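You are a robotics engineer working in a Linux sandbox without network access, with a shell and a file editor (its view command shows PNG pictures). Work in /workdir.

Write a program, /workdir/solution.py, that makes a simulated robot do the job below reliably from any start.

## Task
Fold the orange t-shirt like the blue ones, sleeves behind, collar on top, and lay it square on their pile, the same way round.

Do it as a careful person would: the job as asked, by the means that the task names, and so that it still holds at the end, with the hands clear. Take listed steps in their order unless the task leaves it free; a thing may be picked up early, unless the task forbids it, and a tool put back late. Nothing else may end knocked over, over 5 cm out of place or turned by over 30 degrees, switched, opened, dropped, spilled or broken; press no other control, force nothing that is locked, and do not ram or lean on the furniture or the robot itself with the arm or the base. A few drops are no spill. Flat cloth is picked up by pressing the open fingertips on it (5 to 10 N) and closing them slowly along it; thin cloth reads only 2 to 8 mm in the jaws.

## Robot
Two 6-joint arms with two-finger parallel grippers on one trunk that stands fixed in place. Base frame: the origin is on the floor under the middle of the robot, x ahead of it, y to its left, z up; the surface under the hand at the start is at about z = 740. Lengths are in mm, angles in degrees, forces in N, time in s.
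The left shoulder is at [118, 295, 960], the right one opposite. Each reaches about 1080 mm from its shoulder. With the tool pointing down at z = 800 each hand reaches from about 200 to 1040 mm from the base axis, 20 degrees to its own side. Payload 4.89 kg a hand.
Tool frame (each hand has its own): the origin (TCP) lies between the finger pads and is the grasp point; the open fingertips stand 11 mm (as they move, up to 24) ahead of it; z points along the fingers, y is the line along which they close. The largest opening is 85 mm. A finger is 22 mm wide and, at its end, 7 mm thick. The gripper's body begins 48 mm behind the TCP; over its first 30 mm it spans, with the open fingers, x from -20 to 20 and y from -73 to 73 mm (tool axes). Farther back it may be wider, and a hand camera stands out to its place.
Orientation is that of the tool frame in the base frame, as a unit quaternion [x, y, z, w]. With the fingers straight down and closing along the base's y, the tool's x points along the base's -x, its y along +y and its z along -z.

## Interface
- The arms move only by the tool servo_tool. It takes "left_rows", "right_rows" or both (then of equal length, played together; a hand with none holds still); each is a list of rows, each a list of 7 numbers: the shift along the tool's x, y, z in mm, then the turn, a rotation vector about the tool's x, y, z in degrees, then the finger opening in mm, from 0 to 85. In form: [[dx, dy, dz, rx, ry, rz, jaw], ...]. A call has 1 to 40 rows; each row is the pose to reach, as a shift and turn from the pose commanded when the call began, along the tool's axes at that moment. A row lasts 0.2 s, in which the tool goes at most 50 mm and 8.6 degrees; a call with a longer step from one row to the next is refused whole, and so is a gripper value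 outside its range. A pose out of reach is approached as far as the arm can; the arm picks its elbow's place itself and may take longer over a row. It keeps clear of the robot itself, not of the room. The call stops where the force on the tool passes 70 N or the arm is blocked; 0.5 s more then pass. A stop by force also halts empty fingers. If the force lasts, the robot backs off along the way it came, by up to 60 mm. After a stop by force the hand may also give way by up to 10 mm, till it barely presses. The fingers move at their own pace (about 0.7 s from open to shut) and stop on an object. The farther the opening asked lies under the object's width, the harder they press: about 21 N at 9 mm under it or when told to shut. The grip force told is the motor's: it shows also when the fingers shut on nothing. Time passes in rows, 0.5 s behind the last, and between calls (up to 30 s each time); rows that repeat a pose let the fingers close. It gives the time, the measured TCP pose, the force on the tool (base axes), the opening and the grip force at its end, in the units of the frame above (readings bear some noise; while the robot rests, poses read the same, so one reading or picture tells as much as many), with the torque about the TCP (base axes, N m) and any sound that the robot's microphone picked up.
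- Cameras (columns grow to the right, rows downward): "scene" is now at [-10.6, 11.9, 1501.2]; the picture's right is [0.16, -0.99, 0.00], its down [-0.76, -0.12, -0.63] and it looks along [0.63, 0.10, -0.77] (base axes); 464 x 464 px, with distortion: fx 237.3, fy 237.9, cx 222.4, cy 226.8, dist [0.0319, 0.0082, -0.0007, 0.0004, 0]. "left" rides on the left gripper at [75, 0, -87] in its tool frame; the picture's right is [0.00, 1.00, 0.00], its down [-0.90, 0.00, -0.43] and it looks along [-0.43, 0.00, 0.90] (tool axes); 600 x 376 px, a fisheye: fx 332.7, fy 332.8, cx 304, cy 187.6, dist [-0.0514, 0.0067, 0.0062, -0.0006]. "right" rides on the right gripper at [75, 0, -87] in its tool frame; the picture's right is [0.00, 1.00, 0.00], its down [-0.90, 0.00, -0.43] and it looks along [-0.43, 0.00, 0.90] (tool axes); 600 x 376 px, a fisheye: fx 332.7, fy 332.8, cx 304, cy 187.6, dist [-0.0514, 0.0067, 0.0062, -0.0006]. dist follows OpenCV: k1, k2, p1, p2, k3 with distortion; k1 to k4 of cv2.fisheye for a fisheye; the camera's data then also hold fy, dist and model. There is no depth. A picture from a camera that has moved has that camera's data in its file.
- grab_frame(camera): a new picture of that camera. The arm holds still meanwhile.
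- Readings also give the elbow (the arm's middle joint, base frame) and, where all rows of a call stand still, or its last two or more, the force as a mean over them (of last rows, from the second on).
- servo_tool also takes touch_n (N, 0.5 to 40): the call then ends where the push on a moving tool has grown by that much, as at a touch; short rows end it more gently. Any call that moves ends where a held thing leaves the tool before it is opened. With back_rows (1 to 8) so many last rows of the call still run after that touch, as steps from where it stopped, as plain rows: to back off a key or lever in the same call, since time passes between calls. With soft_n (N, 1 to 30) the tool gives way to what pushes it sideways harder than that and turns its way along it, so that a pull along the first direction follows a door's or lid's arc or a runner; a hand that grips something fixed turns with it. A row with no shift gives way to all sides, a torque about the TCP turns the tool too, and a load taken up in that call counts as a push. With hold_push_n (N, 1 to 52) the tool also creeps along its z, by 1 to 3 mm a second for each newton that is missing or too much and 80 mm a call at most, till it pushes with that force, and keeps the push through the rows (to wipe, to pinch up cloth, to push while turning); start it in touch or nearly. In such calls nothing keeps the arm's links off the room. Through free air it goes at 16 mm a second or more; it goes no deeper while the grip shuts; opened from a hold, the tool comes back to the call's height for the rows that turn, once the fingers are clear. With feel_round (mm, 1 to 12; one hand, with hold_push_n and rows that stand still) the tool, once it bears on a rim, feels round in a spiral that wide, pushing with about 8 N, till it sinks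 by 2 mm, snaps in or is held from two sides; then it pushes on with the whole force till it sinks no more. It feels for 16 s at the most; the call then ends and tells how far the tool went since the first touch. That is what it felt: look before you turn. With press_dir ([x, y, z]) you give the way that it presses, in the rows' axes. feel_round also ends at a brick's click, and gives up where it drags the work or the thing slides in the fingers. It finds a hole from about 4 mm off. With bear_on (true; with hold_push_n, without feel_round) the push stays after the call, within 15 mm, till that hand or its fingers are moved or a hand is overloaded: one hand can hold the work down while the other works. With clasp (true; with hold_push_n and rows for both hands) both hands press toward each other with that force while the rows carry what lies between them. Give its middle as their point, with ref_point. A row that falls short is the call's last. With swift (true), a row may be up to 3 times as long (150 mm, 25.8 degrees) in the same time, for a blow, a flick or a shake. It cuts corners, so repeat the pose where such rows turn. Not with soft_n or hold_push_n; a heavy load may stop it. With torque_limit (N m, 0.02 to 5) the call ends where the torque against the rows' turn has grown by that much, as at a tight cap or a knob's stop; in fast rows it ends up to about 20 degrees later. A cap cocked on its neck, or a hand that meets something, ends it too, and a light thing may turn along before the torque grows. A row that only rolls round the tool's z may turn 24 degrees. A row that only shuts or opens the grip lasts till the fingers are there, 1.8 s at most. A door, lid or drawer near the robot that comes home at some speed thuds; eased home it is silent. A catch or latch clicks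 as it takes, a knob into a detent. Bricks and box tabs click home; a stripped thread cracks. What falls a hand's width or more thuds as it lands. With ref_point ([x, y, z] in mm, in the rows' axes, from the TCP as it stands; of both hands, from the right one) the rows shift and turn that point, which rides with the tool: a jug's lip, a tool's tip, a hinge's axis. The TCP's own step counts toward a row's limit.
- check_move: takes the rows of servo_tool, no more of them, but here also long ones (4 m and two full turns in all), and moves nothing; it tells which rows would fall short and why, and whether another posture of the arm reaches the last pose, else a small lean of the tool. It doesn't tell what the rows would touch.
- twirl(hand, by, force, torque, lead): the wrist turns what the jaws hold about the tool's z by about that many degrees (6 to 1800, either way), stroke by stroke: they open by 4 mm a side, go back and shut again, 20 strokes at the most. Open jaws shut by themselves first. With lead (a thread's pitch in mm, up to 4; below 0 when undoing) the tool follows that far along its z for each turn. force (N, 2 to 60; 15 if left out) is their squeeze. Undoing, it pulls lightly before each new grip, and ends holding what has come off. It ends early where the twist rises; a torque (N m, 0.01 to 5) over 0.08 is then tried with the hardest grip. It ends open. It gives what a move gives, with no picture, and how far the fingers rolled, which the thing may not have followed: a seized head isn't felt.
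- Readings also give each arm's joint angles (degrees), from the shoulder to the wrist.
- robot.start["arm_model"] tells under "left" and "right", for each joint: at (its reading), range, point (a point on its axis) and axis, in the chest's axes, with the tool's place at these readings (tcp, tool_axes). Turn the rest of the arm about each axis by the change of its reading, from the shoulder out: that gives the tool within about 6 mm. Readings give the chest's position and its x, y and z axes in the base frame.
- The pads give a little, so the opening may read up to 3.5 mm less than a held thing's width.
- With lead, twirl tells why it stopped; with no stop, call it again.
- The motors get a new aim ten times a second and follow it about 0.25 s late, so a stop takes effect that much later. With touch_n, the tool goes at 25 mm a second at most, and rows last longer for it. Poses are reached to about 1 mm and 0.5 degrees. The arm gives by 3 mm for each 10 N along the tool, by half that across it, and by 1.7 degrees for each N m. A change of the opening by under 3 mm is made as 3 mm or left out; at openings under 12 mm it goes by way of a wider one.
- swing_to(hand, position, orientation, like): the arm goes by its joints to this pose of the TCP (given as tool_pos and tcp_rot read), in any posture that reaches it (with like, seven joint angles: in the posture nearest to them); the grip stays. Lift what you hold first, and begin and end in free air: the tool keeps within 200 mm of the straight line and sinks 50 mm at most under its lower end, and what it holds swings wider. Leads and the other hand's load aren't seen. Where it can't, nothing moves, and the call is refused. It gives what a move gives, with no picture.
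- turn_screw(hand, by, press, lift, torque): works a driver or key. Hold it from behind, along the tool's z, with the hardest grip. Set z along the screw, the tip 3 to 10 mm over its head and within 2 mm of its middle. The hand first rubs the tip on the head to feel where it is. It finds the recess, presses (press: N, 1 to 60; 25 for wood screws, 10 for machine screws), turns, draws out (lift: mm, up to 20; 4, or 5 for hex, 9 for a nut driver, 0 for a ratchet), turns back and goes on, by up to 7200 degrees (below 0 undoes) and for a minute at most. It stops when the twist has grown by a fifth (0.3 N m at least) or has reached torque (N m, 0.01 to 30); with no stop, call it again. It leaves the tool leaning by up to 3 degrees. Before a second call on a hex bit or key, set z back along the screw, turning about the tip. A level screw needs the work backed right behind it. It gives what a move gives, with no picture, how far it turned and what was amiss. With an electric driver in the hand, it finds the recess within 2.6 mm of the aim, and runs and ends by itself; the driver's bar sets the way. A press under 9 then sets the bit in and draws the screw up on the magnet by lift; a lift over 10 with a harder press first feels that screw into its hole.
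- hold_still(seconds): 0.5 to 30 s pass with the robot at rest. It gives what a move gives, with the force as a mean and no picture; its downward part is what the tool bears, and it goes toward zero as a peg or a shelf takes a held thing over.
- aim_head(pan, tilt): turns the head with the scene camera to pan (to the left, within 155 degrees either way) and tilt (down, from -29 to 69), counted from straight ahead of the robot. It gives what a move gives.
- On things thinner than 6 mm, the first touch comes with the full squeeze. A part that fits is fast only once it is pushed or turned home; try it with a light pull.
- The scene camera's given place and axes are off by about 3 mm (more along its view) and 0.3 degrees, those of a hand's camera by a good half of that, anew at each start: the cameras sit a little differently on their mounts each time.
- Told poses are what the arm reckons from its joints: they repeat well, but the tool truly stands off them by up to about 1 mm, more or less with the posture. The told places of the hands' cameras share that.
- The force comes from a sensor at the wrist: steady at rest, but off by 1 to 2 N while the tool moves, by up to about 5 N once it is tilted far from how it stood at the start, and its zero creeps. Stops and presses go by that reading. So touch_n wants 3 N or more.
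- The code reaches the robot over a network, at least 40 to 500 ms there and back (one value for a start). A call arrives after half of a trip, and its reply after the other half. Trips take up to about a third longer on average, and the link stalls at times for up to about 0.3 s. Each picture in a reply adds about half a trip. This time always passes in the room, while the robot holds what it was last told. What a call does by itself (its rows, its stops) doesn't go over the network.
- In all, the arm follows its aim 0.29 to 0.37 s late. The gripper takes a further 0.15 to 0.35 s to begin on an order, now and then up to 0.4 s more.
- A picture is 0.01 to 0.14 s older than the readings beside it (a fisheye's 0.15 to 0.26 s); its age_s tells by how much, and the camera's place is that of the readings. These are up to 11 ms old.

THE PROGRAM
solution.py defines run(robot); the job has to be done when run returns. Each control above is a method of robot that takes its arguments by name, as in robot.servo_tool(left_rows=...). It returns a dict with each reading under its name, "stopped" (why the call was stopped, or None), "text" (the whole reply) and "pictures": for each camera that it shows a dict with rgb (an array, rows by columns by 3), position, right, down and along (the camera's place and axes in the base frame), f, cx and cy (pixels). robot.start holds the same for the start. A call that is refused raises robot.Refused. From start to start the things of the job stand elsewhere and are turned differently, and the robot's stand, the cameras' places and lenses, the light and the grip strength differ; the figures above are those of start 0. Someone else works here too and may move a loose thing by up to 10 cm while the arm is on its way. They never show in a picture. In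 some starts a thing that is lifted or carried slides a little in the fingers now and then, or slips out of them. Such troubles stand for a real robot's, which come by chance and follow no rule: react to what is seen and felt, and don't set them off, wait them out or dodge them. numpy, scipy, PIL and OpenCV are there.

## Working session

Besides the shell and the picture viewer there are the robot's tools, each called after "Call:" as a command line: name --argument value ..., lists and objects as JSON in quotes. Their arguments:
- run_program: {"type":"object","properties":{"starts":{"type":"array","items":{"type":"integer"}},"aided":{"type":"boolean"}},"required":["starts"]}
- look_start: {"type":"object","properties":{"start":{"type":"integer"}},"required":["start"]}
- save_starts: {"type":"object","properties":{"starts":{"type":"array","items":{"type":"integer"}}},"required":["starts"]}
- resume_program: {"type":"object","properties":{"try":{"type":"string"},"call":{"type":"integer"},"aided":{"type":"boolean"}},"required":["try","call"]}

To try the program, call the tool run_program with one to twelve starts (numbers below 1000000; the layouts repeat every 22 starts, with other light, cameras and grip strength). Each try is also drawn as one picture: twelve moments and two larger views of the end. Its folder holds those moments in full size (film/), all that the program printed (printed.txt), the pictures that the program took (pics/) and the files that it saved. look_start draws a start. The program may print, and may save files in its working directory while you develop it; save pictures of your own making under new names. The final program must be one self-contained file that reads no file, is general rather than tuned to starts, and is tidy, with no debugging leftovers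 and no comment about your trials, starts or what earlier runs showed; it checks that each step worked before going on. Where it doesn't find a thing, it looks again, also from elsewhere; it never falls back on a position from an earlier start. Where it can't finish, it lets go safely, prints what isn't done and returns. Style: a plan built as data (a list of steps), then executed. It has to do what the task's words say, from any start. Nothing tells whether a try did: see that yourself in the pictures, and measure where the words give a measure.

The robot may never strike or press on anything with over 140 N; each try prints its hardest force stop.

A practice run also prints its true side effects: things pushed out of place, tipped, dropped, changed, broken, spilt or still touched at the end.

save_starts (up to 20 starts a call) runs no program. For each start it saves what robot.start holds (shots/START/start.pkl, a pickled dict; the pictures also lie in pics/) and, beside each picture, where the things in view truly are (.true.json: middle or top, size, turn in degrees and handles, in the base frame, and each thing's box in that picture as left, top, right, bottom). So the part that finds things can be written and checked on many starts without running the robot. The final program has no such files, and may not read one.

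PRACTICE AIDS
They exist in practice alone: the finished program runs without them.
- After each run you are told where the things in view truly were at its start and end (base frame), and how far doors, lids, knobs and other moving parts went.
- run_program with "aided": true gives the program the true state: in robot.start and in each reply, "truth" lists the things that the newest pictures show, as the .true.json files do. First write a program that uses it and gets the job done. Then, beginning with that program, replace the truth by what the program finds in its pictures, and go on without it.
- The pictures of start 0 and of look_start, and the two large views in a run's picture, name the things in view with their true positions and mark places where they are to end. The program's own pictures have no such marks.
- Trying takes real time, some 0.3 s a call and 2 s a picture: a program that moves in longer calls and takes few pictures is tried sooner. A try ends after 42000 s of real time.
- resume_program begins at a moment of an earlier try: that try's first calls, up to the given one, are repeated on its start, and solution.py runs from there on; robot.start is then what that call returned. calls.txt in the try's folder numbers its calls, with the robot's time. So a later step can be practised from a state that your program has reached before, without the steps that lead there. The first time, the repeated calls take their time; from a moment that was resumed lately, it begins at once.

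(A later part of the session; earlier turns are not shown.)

```bash
cd /workdir && cat dev/g_plan.py
```

```text
# ---------------------------------------------------------------- opening the shirt out

def survey(work):
    view, shirt, pile = work.search()
    work.table = find_table(view, shirt | pile)
    work.whereabouts, work.pile_top = MAP_PLACES[shirt].mean(0), TABLE_Z + 40
    work.measure_pile(MAP_PLACES[pile].mean(0))
    note("table", work.table.origin.round(), work.table.size.round(), "pile", work.pile.origin.round(), round(heading(work.pile.ahead), 1), work.pile.size.round(), work.pile_top)


def misses(border, places):
    return cKDTree(border).query(places)[0]


def free_shoulders(work):
    """The shirt's frame if its collar and both shoulders lie open on the table, else None."""
    sight = work.sight or work.look()
    misfit, matched, _ = find_shoulder(sight.border)
    guesses = [(fit_pattern(sight.border, pattern(), work.shirt.ahead), 18)] if work.shirt else []
    for shirt, slack in guesses + [(matched, 40)] * int(misfit < 6.5):
        stray = np.sum(sight.mask & ~grown(filled(shirt.place(WHOLE_SHIRT)), 40)) / sight.mask.sum()
        marks = shirt.place([SEAM, COLLAR, COLLAR * MIRROR, SEAM * MIRROR])
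        note("shoulder", round(misfit, 1), round(stray, 3), misses(sight.border, marks).round())
        if stray < 0.08 and misses(sight.border, marks).max() < slack and work.pile.depth(marks).max() < -40:
            return shirt
    return None


def strain(work, pairs, orders=(HANDS, HANDS[::-1])):
    """A rough measure of how hard it is for the hands to be at these pairs of places."""
    def one(hand, places):
        away = np.linalg.norm(places - work.arm[hand].base[:2], axis=1)
        return (np.maximum(away - 780, 0) / 140) ** 3 + (np.maximum(400 - away, 0) / 90) ** 3 + np.maximum(away - 1070, 0)

    return min(np.sum(one(a, pairs[:, 0]) + one(b, pairs[:, 1])) for a, b in orders)


def free_places(work, shape, cost):
    """Frames, all unlike, in which a shape fits on the table beside the pile; the cheapest first."""
    rim, found, beds = resample(np.vstack([shape, shape[:1]]), 25.0), [], []
    for from_edge, from_pile, angle in product(range(200, 520, 15), range(200, 620, 20), range(0, 360, 10)):
        ahead = direction(heading(work.table.ahead) + angle)
        bed = Frame(work.open_place(from_edge, from_pile) - rim[:, 0].mean() * ahead, ahead)
        if work.table.depth(bed.place(shape)).min() > 12 and work.pile.depth(bed.place(rim)).max() < -20:
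            found.append(bed)
    for bed in sorted(found, key=cost):
        if len(beds) < 16 and all(np.linalg.norm(bed.origin - b.origin) > 50 or bed.ahead @ b.ahead < 0.97 for b in beds):
            beds.append(bed)
    return beds


def fetch(work):
    """Takes the shirt by its middle off the pile, or from wherever it lies awkwardly, to the free part of the table."""
    places, depth = MAP_PLACES[work.sight.mask], CELL * ndimage.distance_transform_edt(work.sight.mask)[work.sight.mask]
    place = places[np.argmax(np.minimum(depth, abs(work.pile.depth(places))))]
    z, goal = work.surface_under(place), work.open_place(230, 300, 520)
    track = [pose(place, z + 150), pose((place + goal) / 2, z + 500), pose(goal, z + 500), pose(goal + 100 * work.table.left, TABLE_Z + 110, jaw=60)]
    paths = paths_of(work.plan([(Pinch(place, work.table.left, 44.0, (30, 60, 90), z), track)]), "the shirt")
    work.pinch(paths, heaped=True)
    work.bring(part(paths, 2, -3), [30, 60, 60, 60])
    work.let_go(paths)
    work.whereabouts, work.tried = goal, []


def draw_out(work, corners):
    """Lifts the shirt by a corner and draws it over the table, so that the opposite corner trails behind; gives the pinch."""
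    track = [pose(work.open_place(170, s, 480), TABLE_Z + z) for s, z in ((130, 400), (60, 630), (100, 560), (380, 300), (700, 80))]
    for corner in corners:
        pinch = corner_pinch(*corner, 15.0, 40.0)
        paths = work.plan_pinches({"left": (pinch, [pose(pinch.place, TABLE_Z + 70)] + track)})[1]
        if paths:
            work.pinch(paths)
            work.bring(part(paths, 2, 5), [35, 70, 70])
            work.whereabouts = work.open_place(170, 300, 480)
            work.bring(part(paths, 5))
            return pinch._replace(place=work.at["left"][:2], line=direction(heading(pinch.line) + work.at["left"][3] - paths["left"][1][3]))
    return None


def trailing_corners(work):
    sight = work.look()
    away = np.linalg.norm(sight.border - work.at["left"][:2], axis=1)
    return corners_of(sight, 24, away / 1500 - np.maximum(away.max() - 60 - away, 0) / 100)[:3]


def spread(work, pinches):
    """Stretches the shirt between two corners and lays it down; tells whether they were within reach."""
    gap, middle = min(np.linalg.norm(pinches[0].place - pinches[1].place), 440), (pinches[0].place + pinches[1].place) / 2
    lines = {h: heading(pinch.line) for h, pinch in zip(HANDS, pinches)}
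    hang, lay = [(-360, 390, 0)], [(-360, 345, 0), (-45, 40, 0), (0, 12, 40)]
    ends = np.array([[(0, 250), (0, -250)], [(-360, 250), (-360, -250)]])

    def handiness(bed):
        return strain(work, bed.place(ends), [HANDS]) + 2 * (1 - bed.ahead @ work.table.ahead)

    def tracks(bed, gap, stations):
        return {h: [pose(bed.place((at, side * gap / 2)), TABLE_Z + z, wrap(heading(side * bed.ahead) - 25 * side - lines[h]), jaw=jaw)
                    for at, z, jaw in stations] for h, side in zip(HANDS, (1, -1))}

    for bed in free_places(work, np.array([(20, 270), (-360, 230), (-360, -230), (20, -270)]), handiness)[:5]:
        lifted = bridged([[pose(pinch.place + 8 * unit(middle - pinch.place), TABLE_Z + 80)] + track
                          for pinch, track in zip(pinches, tracks(bed, gap, hang).values())], 0)
        paths = work.plan_pinches({h: (None if h in work.holding else pinch, track + tracks(bed, 500, lay)[h])
                                   for h, pinch, track in zip(HANDS, pinches, lifted)})[1]
        if paths:
            break
    else:
        return False
    note("spread", bed.origin.round(), round(heading(bed.ahead)))
    work.pinch(paths)
    work.bring(part(paths, 2, 6), [35, 70, 70, 70])
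    for _ in range(10):
        lines = {h: lines[h] + work.at[h][3] - paths[h][1][3] for h in HANDS}
        pull = (work.force("right") - work.force("left"))[:2] @ bed.left / 2
        if pull > 1.5 or gap > 510:
            break
        gap += 35 if pull < 0.7 else 20
        paths = work.plan_onward(tracks(bed, gap, hang))
        work.bring(part(paths, 2))
    note("gap", round(gap), round(pull, 1))
    paths = work.plan_onward(tracks(bed, min(gap - np.clip(4 * pull, 0, 30), 510), lay))
    work.bring(part(paths, 2, -3), [45, 55, 30])
    work.tried = [work.at[h][:2] for h in HANDS]
    work.let_go(paths)
    work.whereabouts = bed.place((-150, 0))
    return True


def open_out(work):
    """Spreads the shirt between two far corners; held by a sleeve and the hem, it lays its collar open."""
    if not work.spoilt and free_shoulders(work):
        return
    sight, work.shirt, work.turned_over, work.spoilt = work.sight or work.look(), None, False, False
    corners = [c for c in corners_of(sight, 40) if work.pile.depth(c[0]) < -40 and work.table.depth(c[0]) > 10]

    def fresh(corner):
        return all(np.linalg.norm(corner[0] - place) > 100 for place in work.tried)

    def span(pair):
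        return np.linalg.norm(pair[0][0] - pair[1][0])

    for pair in sorted(combinations(sorted(corners, key=lambda c: -c[0] @ work.table.left), 2), key=span, reverse=True):
        if span(pair) > 430 and any(map(fresh, pair)) and spread(work, [corner_pinch(*c, 13.0) for c in pair]):
            return
    held = draw_out(work, filter(fresh, corners))
    if held is None:
        fetch(work)
    elif not any(spread(work, (held, corner_pinch(*c))) for c in trailing_corners(work)):
        raise Setback("the trailing corner is out of reach")


def check_open(work):
    snap((work.sight or work.look()).views[0], "open", [], [work.sight.border], work.sight.mask)
    if not free_shoulders(work):
        raise Setback("the collar does not lie open yet")


# ---------------------------------------------------------------- laying it flat and folding it

def near_side(work, bed):
    return 1 if bed.left @ work.table.ahead < 0 else -1


def pulled_near(work, bed):
    """The bed with its near fold line along the table's near edge, or None if it does not lie that way."""
    side = near_side(work, bed)
    if side * bed.ahead @ work.table.left < 0.9:
        return None
    middle = work.table.place((25 + (work.pile.size[1] - work.table.size[0]) / 2, work.table.local(bed.place((HEM[0] / 2, 0)))[1]))
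    return Frame(middle - HEM[0] / 2 * side * work.table.left, side * work.table.left)


def beds_for(work):
    """Frames in which to lay the shirt flat, the handiest first."""
    hem, hold = HEM[0], top_edge(V["at"])
    laying, halving = ([(p, p * MIRROR) for p in np.array(points)] for points in ([hold, (hem - LAY_DRAG, hold[1])], [(0, 80), (hem, 80)]))

    def handiness(bed):
        near = np.array([[SLEEVE_TIP, HEM]]) * (1, near_side(work, bed))
        later = min(more + strain(work, b.place(near * MIRROR)) + strain(work, b.place(halving)) for more, b in ((0, bed), (4, pulled_near(work, bed))) if b)
        return 0.5 * strain(work, bed.place(laying)) + strain(work, bed.place(near)) + later + 0.3 * (1 - bed.ahead @ work.table.left) + 4 * max(bed.ahead @ work.pile.ahead - 0.5, 0)

    trailing = np.array([hem - LAY_DRAG, 150])
    return free_places(work, np.vstack([WHOLE_SHIRT[:9], trailing, trailing * MIRROR, WHOLE_SHIRT[9:]]), handiness)


def plan_carry(work, packet, border, z=TABLE_Z):
    """The way to the pile as (cost, paths): with both hands, or with one where the other does not reach."""
    for more, spots in ((0, (V["span"], -V["span"])), (100, (0,)))[V.get("one", 0):]:
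        cost, paths = work.plan(pile_jobs(packet, border, z, work.turned_over, work.pile, work.pile_top, spots))
        if paths:
            break
    return cost + more, paths


def folding_cost(work, bed):
    """What the folds and the way to the pile would cost from that bed, and the nearer bed if it pays to pull the shirt there."""
    w, side, best = work.pile.size[1] / 2, near_side(work, bed), (np.inf, None)
    for pulled in dict.fromkeys((None, pulled_near(work, bed))):
        then, total = pulled or bed, 25.0 if pulled else 0.0
        packet = then.between((HEM[0] / 2, -w), (0, w))
        for plan in (partial(work.plan, side_jobs(then, then.place(pattern()), -side, w)),
                     partial(work.plan, half_jobs(then, then.place(pattern(w, w)), w)),
                     partial(plan_carry, work, packet, resample(packet.corners()[[0, 1, 2, 3, 0]], 2.0)),
                     partial(work.plan, side_jobs(bed, bed.place(pattern()), side, w, pulled))):
            if total < best[0]:
                total += plan()[0]
        best = min(best, (total, pulled), key=lambda b: b[0])
    return best


def face_up(sight, shirt):
    chest = shirt.between((-250, -90), (-120, 90)).depth(MAP_PLACES) > 0
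    return max(np.sum(ink(view, sight.mask) & chest) for view in sight.views) * CELL**2 > 600


def lay_flat(work):
    shirt = free_shoulders(work)
    if not shirt:
        raise Spoilt("the shoulders do not lie open")
    best, turned = (np.inf, None, None), face_up(work.sight, shirt)
    for rank, bed in enumerate(beds_for(work)):
        if best[0] < 55 + 12 * rank:
            break
        cost, paths = work.plan(shoulder_jobs(shirt, work.sight.border, bed, turned))
        if cost < best[0]:
            best = min(best, (cost + folding_cost(work, bed)[0], paths, bed), key=lambda b: b[0])
        note("bed", bed.origin.round(), round(heading(bed.ahead)), round(cost, 1), round(best[0], 1), turned)
    paths, bed = paths_of(best, "lay the shirt flat"), best[2]
    work.pinch(paths)
    work.bring(part(paths, 2, 6), [30, 60, 60, 60])
    work.bring(part(paths, 6, -3), [45, 55, 55, 30])
    work.let_go(paths)
    work.shirt, work.whereabouts, work.near_side, work.tried = bed, bed.place((HEM[0] / 2, 0)), near_side(work, bed), []


def locate(work, folds):
    """Fits the shape that the shirt should have with so many sides folded in to the shirt as it lies; gives its border."""
    w = work.pile.size[1] / 2
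    shape = pattern(*[w if folds > 0 else np.inf, w if folds > 1 else np.inf][::work.near_side])
    border = (work.sight or work.look()).border
    work.shirt = fit_pattern(border, shape, work.shirt.ahead)
    if np.percentile(misses(border, work.shirt.place(resample(shape, 8.0))), 60) > 16:
        raise Spoilt("the shirt has lost its shape")
    return border


def check_flat(work):
    border = locate(work, 0)
    top, body = ([p * m for p in np.array(points) for m in (1, MIRROR)] for points in (
        [COLLAR, top_edge(110)], [(-300, HEM[1]), (-430, HEM[1]), (HEM[0], 120), (HEM[0], 40)]))
    note("flat", misses(border, work.shirt.place(top)).round(), misses(border, work.shirt.place(body)).round())
    snap(work.sight.views[0], "flat", [], [work.shirt.place(pattern())], work.sight.mask)
    if face_up(work.sight, work.shirt):
        raise Setback("the shirt lies face up")
    if misses(border, work.shirt.place(top + body)).max() > 20:
        raise Setback("the shirt does not lie flat")


def fold(work, jobs, purpose):
    plan = work.plan(jobs)
    note("cost", round(plan[0], 1), plan[1] and [(h[0], p[1, 3:6].round().tolist(), p[-4, 3:6].round().tolist()) for h, p in plan[1].items()])
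    paths = paths_of(plan, purpose)
    work.pinch(paths)
    work.bring(part(paths, 2, -3), 40.0)
    work.let_go(paths)


def left_to_fold(work, count, bed=None):
    border = (work.sight or work.look()).border
    return side_jobs(work.shirt, border, work.near_side * (1, -1)[count - 1], work.pile.size[1] / 2, bed)


def fold_side(work, count):
    if not work.sight:
        locate(work, count - (len(left_to_fold(work, count)) == 2))
    bed = folding_cost(work, work.shirt)[1] if count == 1 and len(left_to_fold(work, count)) == 2 else None
    jobs = left_to_fold(work, count, bed)
    if jobs:
        fold(work, jobs, "fold the side in")
    work.shirt = bed or work.shirt
    work.whereabouts = work.shirt.place((HEM[0] / 2, 0))


def check_side(work, count):
    border = locate(work, count)
    note("side", [[round(work.shirt.local(crossing(work.shirt, border, 0, -at, side))[1]) for at in range(60, 470, 65)] for side in (1, -1)])
    snap(work.sight.views[0], "side", [], [work.shirt.place(pattern(*[work.pile.size[1] / 2] * 2))], work.sight.mask)
    if left_to_fold(work, count):
        raise Setback("something still sticks out at the side")


def fold_in_half(work):
    border = locate(work, 2)
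    fold(work, half_jobs(work.shirt, border, work.pile.size[1] / 2), "fold the shirt in half")
    work.whereabouts = work.shirt.place((HEM[0] / 4, 0))


def check_packet(work):
    packet = box_of(work.look(TABLE_Z + 9).border, work.shirt.ahead)
    note("packet", packet.size.round(), round(wrap(heading(packet.ahead) - heading(work.shirt.ahead)), 1))
    snap(work.sight.views[0], "half", [], [packet.corners()], work.sight.mask)
    if abs(packet.size - work.pile.size).max() > 40:
        raise Spoilt("the folded shirt is not the size of the blue ones")


# ---------------------------------------------------------------- onto the pile

def lay_on_pile(work):
    z = work.pile_top if work.turned_over else TABLE_Z
    border = (work.sight or work.look(z + 9)).border
    if not work.turned_over:
        work.measure_pile(work.pile.origin)
    packet = box_of(border, work.shirt.ahead)
    plan = plan_carry(work, packet, border, z)
    note("cost", round(plan[0], 1), plan[1] and [(h[0], p[1, 3:6].round().tolist(), p[-7, 3:6].round().tolist(), p[-4, 3:6].round().tolist()) for h, p in plan[1].items()])
    paths = paths_of(plan, "lay the shirt on the pile")
    work.pinch(paths)
    work.bring(part(paths, 2, -7), [25] + [60] * (len(next(iter(paths.values()))) - 10))
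    for _ in range(3):
        pile = follow_pile(work.pile, [work.view(camera, work.pile_top - 10) for camera in (*paths, "scene")])
        note("follow", work.pile.local(pile.origin).round(), round(heading(pile.ahead) - heading(work.pile.ahead), 1))
        if np.linalg.norm(pile.corners() - work.pile.corners(), axis=1).max() < 18:
            break
        spots = [work.pile.local(path[-4])[1] for path in paths.values()]
        turn, work.pile = wrap(heading(pile.ahead) - heading(work.pile.ahead)), pile
        paths = work.plan_onward(dict(zip(paths, pile_tracks(packet, pile, work.pile_top, spots, turn))))
        work.bring(part(paths, 2, -7))
    work.bring(part(paths, -7, -3), V["pace"])
    work.shirt, work.whereabouts, work.turned_over = work.pile, work.pile.origin, True
    work.let_go(paths)


def check_on_pile(work):
    sight = work.look(work.pile_top + 14, above=True)
    packet = folded_frame(sight.views[0], sight.mask)
    snap(sight.views[0], "end", [], [work.pile.corners(), sight.border], sight.mask)
    if packet is None or packet.ahead @ work.pile.ahead < 0.8 or abs(packet.size - work.pile.size).max() > 60:
        raise Spoilt("the shirt has come unfolded")
    ends = work.pile.local(extent(work.pile, sight.border).corners()) - work.pile.local(work.pile.corners())
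    note("END size", (packet.size - work.pile.size).round(), "ends", ends[[0, 2]].round().tolist(), "turn", round(heading(packet.ahead) - heading(work.pile.ahead), 1),
         "out", round(-fit_rectangle(sight.border).depth(sight.border).min()), "fill", round(sight.mask.sum() * 4 / packet.size.prod(), 2))
    if abs(packet.size - work.pile.size).max() > 25 or fit_rectangle(sight.border).depth(sight.border).min() < -STICKING_OUT:
        raise Setback("the shirt has not kept its shape")
    if abs(ends).max() > 22 or packet.ahead @ work.pile.ahead < 0.99:
        raise Setback("the shirt does not lie square on the pile")


# ---------------------------------------------------------------- the plan

Step = namedtuple("Step", "name action check tries")

PLAN = [
    Step("find the table, the pile and the shirt", survey, Worker.look, 3),
    Step("open the shirt out", open_out, check_open, 12),
    Step("lay it flat, face down", lay_flat, check_flat, 4),
    Step("fold one side and its sleeve in", partial(fold_side, count=1), partial(check_side, count=1), 3),
    Step("fold the other side and its sleeve in", partial(fold_side, count=2), partial(check_side, count=2), 3),
    Step("fold it in half", fold_in_half, check_packet, 3),
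    Step("lay it on the pile, collar on top", lay_on_pile, check_on_pile, 3),
]
AFRESH = 1
TIME_LIMIT = 240.0


def run(robot):
    global V
    V = dict(DEFAULT, **VARIANTS.get(round(robot.start["pictures"]["scene"]["f"], 1), {})); note(V); robot = Spy(robot)
    work, index, tries = Worker(robot), 0, 0
    while index < len(PLAN):
        step = PLAN[index]
        try:
            step.action(work)
            step.check(work)
            index, tries = index + 1, 0
        except (Setback, robot.Refused) as setback:
            print(f"Setback ({step.name}): {setback}."); note("SETBACK", setback)
            work.free_hands()
            tries += 1
            if index > AFRESH and (isinstance(setback, Spoilt) or tries == step.tries):
                index, tries, work.spoilt, work.sight = AFRESH, 0, True, None
            if tries == step.tries or work.reading["t"] > TIME_LIMIT - (110 if index == AFRESH else 0):
                print("Not done:", "; ".join(s.name for s in PLAN[index:]))
                return
```

```bash
cd /workdir && cat dev/d_move.py dev/e_work.py dev/f_jobs.py
```

```text
# ---------------------------------------------------------------- moving safely

TABLE_Z = 740.0
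END_ROOM, SHELF_DEPTH, SHELF_Z = 130.0, 230.0, 1380.0
FAST, HOVER = 110.0, 110.0
HOME = {"left": pose((300, 190), 1290, 0, (6, 0), 85), "right": pose((300, -230), 1290, 0, (6, 0), 85)}
ASIDE = {"left": pose((360, 340), 1140, jaw=85), "right": pose((320, -580), 1140, jaw=85)}

# Where the fingertips meet, the line along which they close, their opening,
# by how many degrees the line may be off, and the height of what the cloth lies on.
Pinch = namedtuple("Pinch", "place line jaw plays z", defaults=((20,), TABLE_Z))


def least_gaps(one, other):
    """Row by row, the least gap between two sets of balls."""
    (a, ra), (b, rb) = one, other
    squares = (a * a).sum(2)[:, :, None] + (b * b).sum(2)[:, None] - 2 * a @ b.transpose(0, 2, 1)
    return (np.sqrt(np.maximum(squares, 0)) - ra[:, None] - rb).min((1, 2)) - 10


def leaving(p, jaw):
    """The poses by which a hand lets go and draws back."""
    opened = changed(p, jaw=jaw)
    back = opened.copy()
    back[:3] -= 45 * turn_of(p).apply([0, 0, 1])
    return [opened, back, raised(back, 80)]


def bridged(tracks, after):
    """Two tracks with poses put in after that index, so that the hands turn about each other without closing in."""
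    a, b = (np.array([t[i] for t in tracks]) for i in (after, after + 1))
    spans = a[0, :2] - a[1, :2], b[0, :2] - b[1, :2]
    turn, between = wrap(heading(spans[1]) - heading(spans[0])), []
    for s in (1 / 3, 2 / 3):
        pair = a + s * (b - a)
        half = np.interp(s, (0, 1), np.linalg.norm(spans, axis=1)) / 2 * direction(heading(spans[0]) + s * turn)
        pair[:, :2] = pair[:, :2].mean(0) + [half, -half]
        between.append(pair)
    return [list(t[:after + 1]) + [pair[i] for pair in between] + list(t[after + 1:]) for i, t in enumerate(tracks)]


class Mover(Hands):
    """Makes only such moves as keep the arms within reach and clear of each other and the room."""

    def __init__(self, robot):
        super().__init__(robot)
        self.table = self.pile = None
        self.pile_top = TABLE_Z

    def balls(self):
        solved = [self.arm[h].solve(self.at[h]) for h in HANDS]
        return np.vstack([s[1][0] for s in solved]), np.concatenate([s[2] for s in solved])

    def room_for(self, hand, rows, below=True):
        """Row by row, how much one arm has to spare; and its balls."""
        spare, centres, radii = self.arm[hand].solve(rows)
        z, gaps = centres[..., 2], []
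        if self.table:
            to_back, to_end = np.moveaxis(self.table.size / 2 - self.table.local(centres), -1, 0)
            gaps += [to_back - radii, np.minimum(to_end, self.table.size[1] - to_end) + END_ROOM - radii,
                     np.maximum(to_back - SHELF_DEPTH, SHELF_Z - z) - radii]
        if below:
            gaps.append(3 * (z - TABLE_Z - radii)[:, :-4])
        if below and self.pile:
            gaps.append(3 * (np.maximum(-self.pile.depth(centres), z - self.pile_top + 6) - radii))
        return np.min([spare] + [g.min(1) for g in gaps], 0), centres, radii

    def leaning(self, hand, poses):
        """The poses, leant outward as little as will bring them within reach and the wrist off the walls."""
        tries, index = np.unique(np.reshape(poses, (-1, 7)), axis=0, return_inverse=True)
        best, spare = tries.copy(), self.room_for(hand, tries, False)[0]
        for _ in range(28):
            short = np.nonzero((spare < 15) & (spare > -400) & (np.linalg.norm(tries[:, 4:6], axis=1) < 85))[0]
            if len(short) == 0:
                break
            tries[short, 4:6] += 4 * self.arm[hand].outward(tries[short])
            now = self.room_for(hand, tries[short], False)[0]
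            better = now > spare[short]
            best[short[better]], spare[short[better]] = tries[short[better]], now[better]
        return best[index.ravel()].reshape(np.shape(poses))

    def margin(self, paths):
        """The least room along the paths; where the arms stand tight already, only getting tighter counts."""
        rows = self.rows_through(paths, 40.0)
        count = len(next(iter(rows.values())))
        left, right = (self.room_for(h, np.vstack([self.at[h], rows.get(h, [self.at[h]] * count)])) for h in HANDS)
        return min(m[1:].min() - min(m[0] - 3, 0) for m in (left[0], right[0], least_gaps(left[1:], right[1:])))

    def go(self, paths, pace=45.0):
        if self.margin(paths) < 0:
            raise Setback("there is no room for a move")
        why = self.follow(paths, pace)
        if why:
            raise Setback(f"a move stopped short: {why}")

    def travel(self, goals):
        """Brings empty hands to their goals by the shortest of a few routes that is clear."""
        def routes(h):
            here, goal = self.at[h], goals[h]
            high, home = max(here[2], goal[2], TABLE_Z + 250), ASIDE[h]
            thirds = np.linspace(here, goal, 4)[1:3]
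            return [self.leaning(h, r + [goal]) for r in (
                list(thirds), [(here + goal) / 2, goal], [here, (here + goal) / 2], [goal, goal], [here, here],
                [changed(here, z=high), changed(goal, z=high)], [changed(p, xy=p[:2] + 90 * self.arm[h].outward(p)) for p in thirds],
                [(2 * here + home) / 3, (2 * goal + home) / 3], [home, home])]

        options = [dict(zip(goals, choice)) for choice in product(*map(routes, goals))]
        options.sort(key=lambda paths: len(next(iter(self.rows_through(paths, FAST).values()))))
        options.insert(0, {h: [goal] for h, goal in goals.items()})
        for paths in options:
            if self.margin(paths) >= 0:
                return self.go(paths, FAST)
        raise Setback("there is no clear way for the hands")

    def choose(self, options):
        """Of each hand's (cost, path) options, the cheapest set with room to spare: (cost, paths). An idle hand waits aside."""
        known = {}
        for h in HANDS:
            costs, paths = zip(*options.get(h, [(0.0, [ASIDE[h]])]))
            paths = np.array(paths)
            if h in options:
                leant = self.leaning(h, paths)
                costs, paths = costs + 0.2 * np.linalg.norm(leant - paths, axis=2).max(1), leant
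            fine = np.concatenate([paths, (paths[:, 1:] + paths[:, :-1]) / 2], 1)
            room, centres, radii = self.room_for(h, fine.reshape(-1, 7))
            room = room.reshape(len(paths), -1).min(1) if h in options else np.array([np.inf])
            fit = np.nonzero(room > 2)[0]
            known[h] = ((costs + np.maximum(0, 14 - room))[fit], paths[fit], centres.reshape(len(paths), -1, len(radii), 3)[fit], radii)
        (costs_l, paths_l, balls_l, radii_l), (costs_r, paths_r, balls_r, radii_r) = known["left"], known["right"]
        sums, best = costs_l[:, None] + costs_r, (np.inf, None)
        for i, j in (divmod(k, len(costs_r)) for k in np.argsort(sums, axis=None)[:12000]):
            if sums[i, j] >= best[0]:
                break
            if least_gaps((balls_l[i, ::7], radii_l), (balls_r[j, ::7], radii_r)).min() > 4:
                gap = least_gaps((balls_l[i], radii_l), (balls_r[j], radii_r)).min()
                cost = sums[i, j] + max(0.0, 20 - gap)
                if gap > 4 and cost < best[0]:
                    best = (cost, {h: path for h, path in zip(HANDS, (paths_l[i], paths_r[j])) if h in options})
        return best

    def ways_to_pinch(self, hand, pinch):
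        facing = heading(self.arm[hand].outward(pinch.place))
        for skew, flip, lean in product(np.r_[0, pinch.plays, np.negative(pinch.plays)], (-90, 90), (0, 15, -15, 30, -30, 42, -42)):
            line = direction(heading(pinch.line) + skew)
            twist = wrap(heading(line) + flip - facing)
            p = pose(pinch.place + 6 * np.sign(lean) * left_of(line), pinch.z, facing + twist, lean * left_of(line), pinch.jaw)
            yield 0.5 * abs(skew) + 0.012 * lean**2 + 0.1 * abs(lean) + 0.03 * abs(twist), raised(p, tip_drop(p) - 0.5)

    def ways_along(self, hand, start, track, other_track):
        """Ways to follow a track. Its yaws count from the hand's at the start; if it ends open, the hand leaves."""
        arm, path = self.arm[hand], np.array(track)
        jaw, path[-1, 6] = path[-1, 6], 0.0
        wanted, facing = path[:, 3] + start[3], arm.facing(path)
        path[:, 3] = np.clip(wanted, facing - 160, facing + 160)
        outward = arm.outward(path)
        leans = [(0.0, 0.0), (5.0, 20 * outward), (12.0, 38 * outward)]
        if other_track is not None:
            inward = unit(np.array(other_track)[:, :2] - path[:, :2])
            leans += [(2.0, 15 * inward), (6.0, 30 * inward), (9.0, 20 * (inward + outward))]
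        for (cost, lean), share in product(leans, (1.0, 0.5, 0.0) if path[:, 4:6].any() else (1.0,)):
            leant = path.copy()
            leant[:, 4:6] = share * leant[:, 4:6] + lean
            leant[0, 4:6] = 0.3 * leant[0, 4:6] + 0.7 * start[4:6]
            yield (cost + 0.3 * abs(wanted - path[:, 3]).max() + 24 * (1 - share),
                   np.vstack([leant] + (leaving(leant[-1], jaw) if jaw else [])))

    def plan_pinches(self, jobs):
        """For hands with a pinch and a track each: (cost, paths), each path beginning over and at its pinch."""
        options = {}
        for h, (pinch, track) in jobs.items():
            other_track = jobs[OTHER[h]][1] if OTHER[h] in jobs else None
            starts = [(0.0, self.at[h])] if pinch is None else list(self.ways_to_pinch(h, pinch))
            room = self.room_for(h, np.array([p for _, p in starts]))[0]
            options[h] = [(cost + more, np.vstack([raised(p, HOVER if pinch else 0), p, path]))
                          for (cost, p), spare in zip(starts, room) if spare >= 15 or pinch is None
                          for more, path in self.ways_along(h, p, track, other_track)]
            if not options[h]:
                return np.inf, None
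        return self.choose(options)

    def plan(self, jobs):
        """The better way to share one or two jobs between the hands: (cost, paths)."""
        return min((self.plan_pinches(dict(zip(order, jobs))) for order in (HANDS, HANDS[::-1])), key=lambda plan: plan[0])


# ---------------------------------------------------------------- handling cloth

Sight = namedtuple("Sight", "mask border views z")


def paths_of(plan, purpose):
    if plan[1] is None:
        raise Spoilt(f"the hands cannot reach to {purpose}")
    return plan[1]


def part(paths, first, last=None):
    return {h: path[first:last] for h, path in paths.items()}


class Worker(Mover):
    """Looks at the cloth, pinches it up and lets it go."""

    def __init__(self, robot):
        super().__init__(robot)
        self.holding = set()
        self.sight = self.whereabouts = self.shirt = None
        self.tried, self.near_side, self.turned_over, self.spoilt = [], 1, False, False

    def view(self, camera, z):
        return View(self.robot.grab_frame(camera=camera)["pictures"][camera], z, self.balls())

    def viewpoints(self, hand, target):
        usual = heading(self.table.ahead) / 2 - 30 * self.arm[hand].side
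        for turn, (back, height, lean) in product(np.arange(-75, 76, 15), ((250, 500, 11), (170, 500, 5), (340, 450, 20))):
            way = direction(usual + turn)
            yield 0.3 * abs(turn) + abs(back - 250) / 8, [pose(target - back * way, TABLE_Z + height, usual + turn, lean * way, 85)]

    def viewpoints_above(self, hand, target):
        for turn in np.arange(-150, 151, 15):
            yaw = heading(self.arm[hand].outward(target)) + turn
            p = pose(target + 39 * direction(yaw), TABLE_Z + 370, yaw, -17 * direction(yaw), 85)
            yield 0.05 * abs(turn) + np.linalg.norm(self.leaning(hand, p) - p), [p]

    def views_of(self, target, z, above):
        """Views from the free hands, or the right hand's alone from straight above."""
        free = [h for h in HANDS if h not in self.holding]
        options = {"right": list(self.viewpoints_above("right", target))} if above else {h: list(self.viewpoints(h, target)) for h in free}
        paths = self.choose({**options, **{h: [(0.0, [self.at[h]])] for h in self.holding}})[1]
        self.travel({h: paths.get(h, [ASIDE[h]])[0] if paths else HOME[h] for h in free})
        return [self.view(h, z) for h in options]

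    def look(self, z=TABLE_Z + 4, above=False):
        """Looks at the shirt, and once more from a better place if it is not where it was left."""
        for _ in range(3):
            views = self.views_of(self.whereabouts, z, above)
            cloth = np.any([v.orange for v in views], 0) & np.all([v.orange | ~v.seen for v in views], 0)
            patches = blobs(solid(cloth & (self.table.depth(MAP_PLACES) > -10), 4), 5000)
            if not patches:
                self.whereabouts = MAP_PLACES[self.search()[1]].mean(0)
                continue
            self.sight = Sight(patches[0], outline(patches[0]), views, z)
            aimed, self.whereabouts = self.whereabouts, MAP_PLACES[patches[0]].mean(0)
            if np.linalg.norm(aimed - self.whereabouts) < 160 or self.holding:
                return self.sight
        raise Setback("the orange shirt is not to be seen from close by")

    def search(self):
        """Looks round with the head: its view, and in it the orange shirt and the pile."""
        self.travel(HOME)
        for pan in (0, 25, -25):
            self.robot.aim_head(pan=pan, tilt=50)
            view = self.view("scene", TABLE_Z)
            shirt, pile = garment(view, view.orange), garment(view, view.blue)
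            if shirt is not None and (pile is not None or self.pile):
                return view, shirt, pile
        raise Setback("the orange shirt or the blue pile is not to be seen")

    def measure_pile(self, near):
        for _ in range(3):
            views = self.views_of(near, self.pile_top - 10, above=True)
            mask = garment(views[0], views[0].blue)
            if mask is None:
                mask = self.search()[2]
            if mask is None:
                break
            aimed, near = near, MAP_PLACES[mask].mean(0)
            if np.linalg.norm(near - aimed) > 40:
                continue
            if self.pile is None:
                self.pile_top = self.height_under(views[0], mask)
            view = View(views[0].picture, self.pile_top - 10)
            pile = folded_frame(view, garment(view, view.blue))
            if pile:
                self.pile = pile
                return
        raise Setback("the top of the blue pile is not to be made out")

    def height_under(self, view, mask):
        """The height of a patch in the right hand's view, from a second view beside it."""
        here = self.at["right"]
        self.travel({"right": changed(here, xy=here[:2] - 110 * self.arm["right"].outward(here))})
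        second = self.view("right", self.pile_top)
        return height_of(MAP_PLACES[~grown(~mask, 16) & second.seen], (view.picture, second.picture), TABLE_Z + np.arange(10.0, 150.0))

    def check_unmoved(self, hand):
        """From just above a pinch: the cloth must still lie as it did at the last look."""
        view = self.view(hand, self.sight.z)
        near = view.seen & (np.linalg.norm(MAP_PLACES - self.at[hand][:2], axis=2) < 60)
        gone = self.sight.mask & ~grown(solid(view.orange, 10), 10)
        come = view.orange & ~grown(self.sight.mask, 20)
        note("unmoved", np.sum(gone & near) * 4, np.sum(come & near) * 4)
        if np.sum((gone | come) & near) * CELL**2 > 600:
            self.sight = None
            raise Setback("the shirt has been moved")

    def pinch(self, paths, push=6.0, heaped=False):
        """Presses the open fingertips on the cloth at the start of each path and closes them; a heap is felt for."""
        poses = {h: path[1] for h, path in paths.items() if h not in self.holding}
        self.travel({h: paths[h][0] if h in paths else ASIDE[h] for h in HANDS if h not in self.holding})
        for h in poses:
            self.check_unmoved(h)
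        self.sight, zero = None, {h: self.force(h)[2] for h in poses}
        if heaped:
            self.follow({h: [p] for h, p in poses.items()}, 10.0, touch_n=push)
            poses = {h: self.at[h] for h in poses}
        for harder in (0.0, 3.0):
            self.go({h: [raised(p, 24), raised(p, 8), p] for h, p in poses.items()})
            pressed = {h: raised(p, np.clip((self.force(h)[2] - zero[h] - push - harder) / 2.1, -3, 10)) for h, p in poses.items()}
            self.go({h: [p, changed(p, jaw=0)] for h, p in pressed.items()})
            self.holding |= {h for h in poses if self.has_cloth(h)}
            poses = {h: p for h, p in poses.items() if h not in self.holding}
            if not poses:
                return
            self.go({h: [raised(self.at[h], 24), raised(p, 24)] for h, p in poses.items()})
        raise Setback("the fingers caught no cloth")

    def has_cloth(self, hand):
        return self.width(hand) > 0.8

    def bring(self, paths, pace=45.0):
        """Moves hands that hold the cloth."""
        try:
            self.go(paths, pace)
        except Setback as setback:
            raise Spoilt(str(setback)) from None
        if not all(map(self.has_cloth, self.holding)):
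            raise Spoilt("the cloth slipped out of the fingers")

    def plan_onward(self, tracks):
        return paths_of(self.plan_pinches({h: (None, track) for h, track in tracks.items()}), "carry the shirt")

    def let_go(self, paths):
        """Plays the last three poses of the paths: open, draw back, rise."""
        self.go(part(paths, -3, -2))
        self.holding -= set(paths)
        self.go(part(paths, -2), [20, 45])

    def free_hands(self):
        """After a setback: lays down what is still held, opens the hands and lifts them clear."""
        self.holding = set(filter(self.has_cloth, self.holding))
        for h in sorted(HANDS, key=lambda h: h in self.holding):
            if h in self.holding and self.at[h][2] > self.pile_top + 60:
                shift = self.open_place(300, 330) - np.mean([self.at[k][:2] for k in self.holding], 0)
                for share in (1.0, 0.6, 0.0):
                    paths = self.plan_pinches({k: (None, [pose(self.at[k][:2] + share * shift, z) for z in (self.at[k][2], self.pile_top + 50)])
                                               for k in self.holding})[1]
                    if paths and not self.follow(part(paths, 2)):
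                        break
            if self.at[h][2] < TABLE_Z + 200 or self.at[h][6] == 0:
                self.follow({h: [changed(self.at[h], jaw=max(self.at[h][6], 40))]})
                for path in (leaving(self.at[h], self.at[h][6]), [raised(self.at[h], 100)]):
                    if self.margin({h: self.leaning(h, path)}) >= 0:
                        self.follow({h: self.leaning(h, path)})
                        break
            self.holding.discard(h)
            if self.holding:
                with suppress(Setback):
                    self.travel({h: ASIDE[h]})

    def surface_under(self, place):
        return self.pile_top if self.pile.depth(place) > 0 else TABLE_Z

    def open_place(self, from_edge, from_pile, least=0.0):
        """A place on the free part of the table: so far from its near edge and left of the pile, and `least` ahead of the robot."""
        place = self.table.place((from_edge - self.table.size[0] / 2, self.table.local(self.pile.corners())[:, 1].max() + from_pile))
        return place + max(0.0, least - place @ self.table.ahead) * self.table.ahead


# ---------------------------------------------------------------- pinches and tracks
# A job is a pinch and the track of poses along which the pinched cloth is then taken.

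LAY_DRAG = 50.0
STICKING_OUT = 15.0


def edge_pinch(point, inward, bite, jaw, plays=(20,), z=TABLE_Z):
    """A pinch across an edge, with the inner finger `bite` mm in from it."""
    return Pinch(point + (bite - jaw / 2) * inward, inward, jaw, plays, z)


def corner_pinch(point, inward, bite=11.0, jaw=32.0):
    return Pinch(point + bite * inward, left_of(inward), jaw, (35,))


def corners_of(sight, radius, bonus=0.0):
    """The corners of the cloth as (place, way inward), the sharpest first."""
    fullness = value_at(cv2.filter2D(sight.mask.astype(np.float32), -1, disc(radius) / disc(radius).sum()), sight.border) - bonus
    places, found = MAP_PLACES[sight.mask], []
    for point in sight.border[np.argsort(fullness)]:
        if len(found) < 6 and all(np.linalg.norm(point - other) > 50 for other, _ in found):
            found.append((point, unit(places[np.linalg.norm(places - point, axis=1) < 45].mean(0) - point)))
    return found


def lay_track(end, way, depth, drag, turn, floor, leans=(0.0, 0.0), clear=50.0):
    """Lays down cloth that hangs `depth` deep: it touches with its lower end and is drawn out along `way`."""
    def at(hanging, behind, jaw=0.0):
        return pose(end - (min(hanging, depth) + behind) * way, floor + hanging, turn, -way * np.interp(depth - hanging, (0, depth), leans), jaw)

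    return [at(depth + clear, drag), at(depth, drag), at(depth / 2, 0.5 * drag), at(30, 0.15 * drag), at(0, 0, 34.0)]


def fold_track(pinch, on_line, way, land, arch, lean, turn=0.0):
    """Takes an edge over a fold line, in an arch that is too low to lift the rest."""
    to_line = (on_line - pinch.place) @ way
    flap = max(to_line - pinch.jaw / 2, 20.0)
    shift = (to_line + np.sqrt(max(flap**2 - land**2, 0)) + 3) * way
    track = [pose(pinch.place + shift * (1 - np.cos(np.pi * s)) / 2, TABLE_Z + land * s**0.5 + max(arch * flap, 22) * np.sin(np.pi * s), turn, -lean * s * way)
             for s in np.linspace(0, 1, 9)[1:]]
    return track[:-1] + [changed(track[-1], jaw=21)]


def shoulder_jobs(shirt, border, bed, face_up):
    """Takes the shirt by its shoulders and lays it face down in the frame `bed`."""
    pinches, tracks, flip = [], [], -1 if face_up else 1
    turn = wrap(heading(bed.ahead) - heading(flip * shirt.ahead))
    for side in (1, -1):
        hold = top_edge(side * V["at"])
        pinch = edge_pinch(nearest(border, shirt.place(hold)), unit(-shirt.ahead - 0.45 * side * shirt.left), 24.0, 34.0)
        end = bed.place((hold + (-18, 4 * side)) * (1, flip))
        pinches.append(pinch)
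        tracks.append([pose(pinch.place, TABLE_Z + 60)]
                      + lay_track(end, bed.ahead, hold[0] - HEM[0] - 5, LAY_DRAG, turn - side * (24 - flip * (24 - V["skew"])), TABLE_Z + 10, (0, V["trail"])))
    return list(zip(pinches, bridged(tracks, 0)))


def side_jobs(shirt, border, side, half_width, bed=None):
    """Folds in what lies beyond one side's fold line, by the hem and the sleeve; first it may pull the shirt into another bed."""
    outward, local = side * shirt.left, shirt.local(border) * (1, side)
    lower = local[:, 0] < 0.6 * HEM[0]
    corner = shirt.local(outermost(border[lower], outward - shirt.ahead))
    points = crossing(shirt, border, 0, corner[0] + 13, side), outermost(border[~lower], outward + 0.1 * shirt.ahead)
    goal, jobs = bed or shirt, []
    turn = wrap(heading(goal.ahead) - heading(shirt.ahead))
    for point, bite in zip(points, (18.0, 24.0)):
        beyond = side * shirt.local(point)[1] - half_width
        if beyond > STICKING_OUT or bed:
            pinch = edge_pinch(point, -outward, np.clip(beyond, 14, bite), 30.0, (20, 50))
            pulled = pinch._replace(place=goal.place(shirt.local(pinch.place)))
            pull = [pose(pinch.place, TABLE_Z + 14), pose(pulled.place - 10 * side * goal.left, TABLE_Z + 14, turn)] if bed else []
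            jobs.append((pinch, pull + fold_track(pulled, goal.place((0, side * (half_width - inset(shirt.local(point)[0])))), -side * goal.left, 14.0, 0.8, V["flean"], turn)))
    return jobs


def half_jobs(shirt, border, half_width):
    """Folds the hem up to the collar."""
    middle = np.mean([crossing(shirt, border, 1, side * COLLAR[1], end) for side in (1, -1) for end in (1, -1)], 0)
    pinches = [edge_pinch(crossing(shirt, border, 1, side * (half_width - inset(HEM[0]) - V["hin"]), -1), shirt.ahead, 24.0, 36.0) for side in (1, -1)]
    return [(pinch, fold_track(pinch, middle, shirt.ahead, 24.0, V["arch"], 25.0)) for pinch in pinches]


def pile_tracks(packet, pile, pile_top, spots, turn):
    """Lays the packet, which hangs by these spots of its fold, on the pile from the collar's end."""
    return [lay_track(pile.place((16 - packet.size[0] / 2, spot + np.sign(spot) * V["taut"])), -pile.ahead, packet.size[0] - 28, V["drag"], turn, pile_top + 17, V["lean"], 30.0)
            for spot in spots]


def pile_jobs(packet, border, z, face_up, pile, pile_top, spots):
    """Takes the packet by its fold and lays it face up on the pile."""
    flip, depth = 1 if face_up else -1, packet.size[0] - 20
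    turn = wrap(heading(pile.ahead) - heading(flip * packet.ahead))
    pinches = [edge_pinch(crossing(packet, border, 1, flip * spot, -1), packet.ahead, V["bite"], V["bite"] + 14, (10,), z) for spot in spots]
    tracks = [[pose(pinch.place + share * depth * packet.ahead, height) for share, height in ((0.05, z + 50), (0.45, z + 0.9 * depth), (0.7, pile_top + depth + 30))] + track
              for pinch, track in zip(pinches, pile_tracks(packet, pile, pile_top, spots, turn))]
    return list(zip(pinches, bridged(tracks, 2) if len(spots) == 2 else tracks))
```

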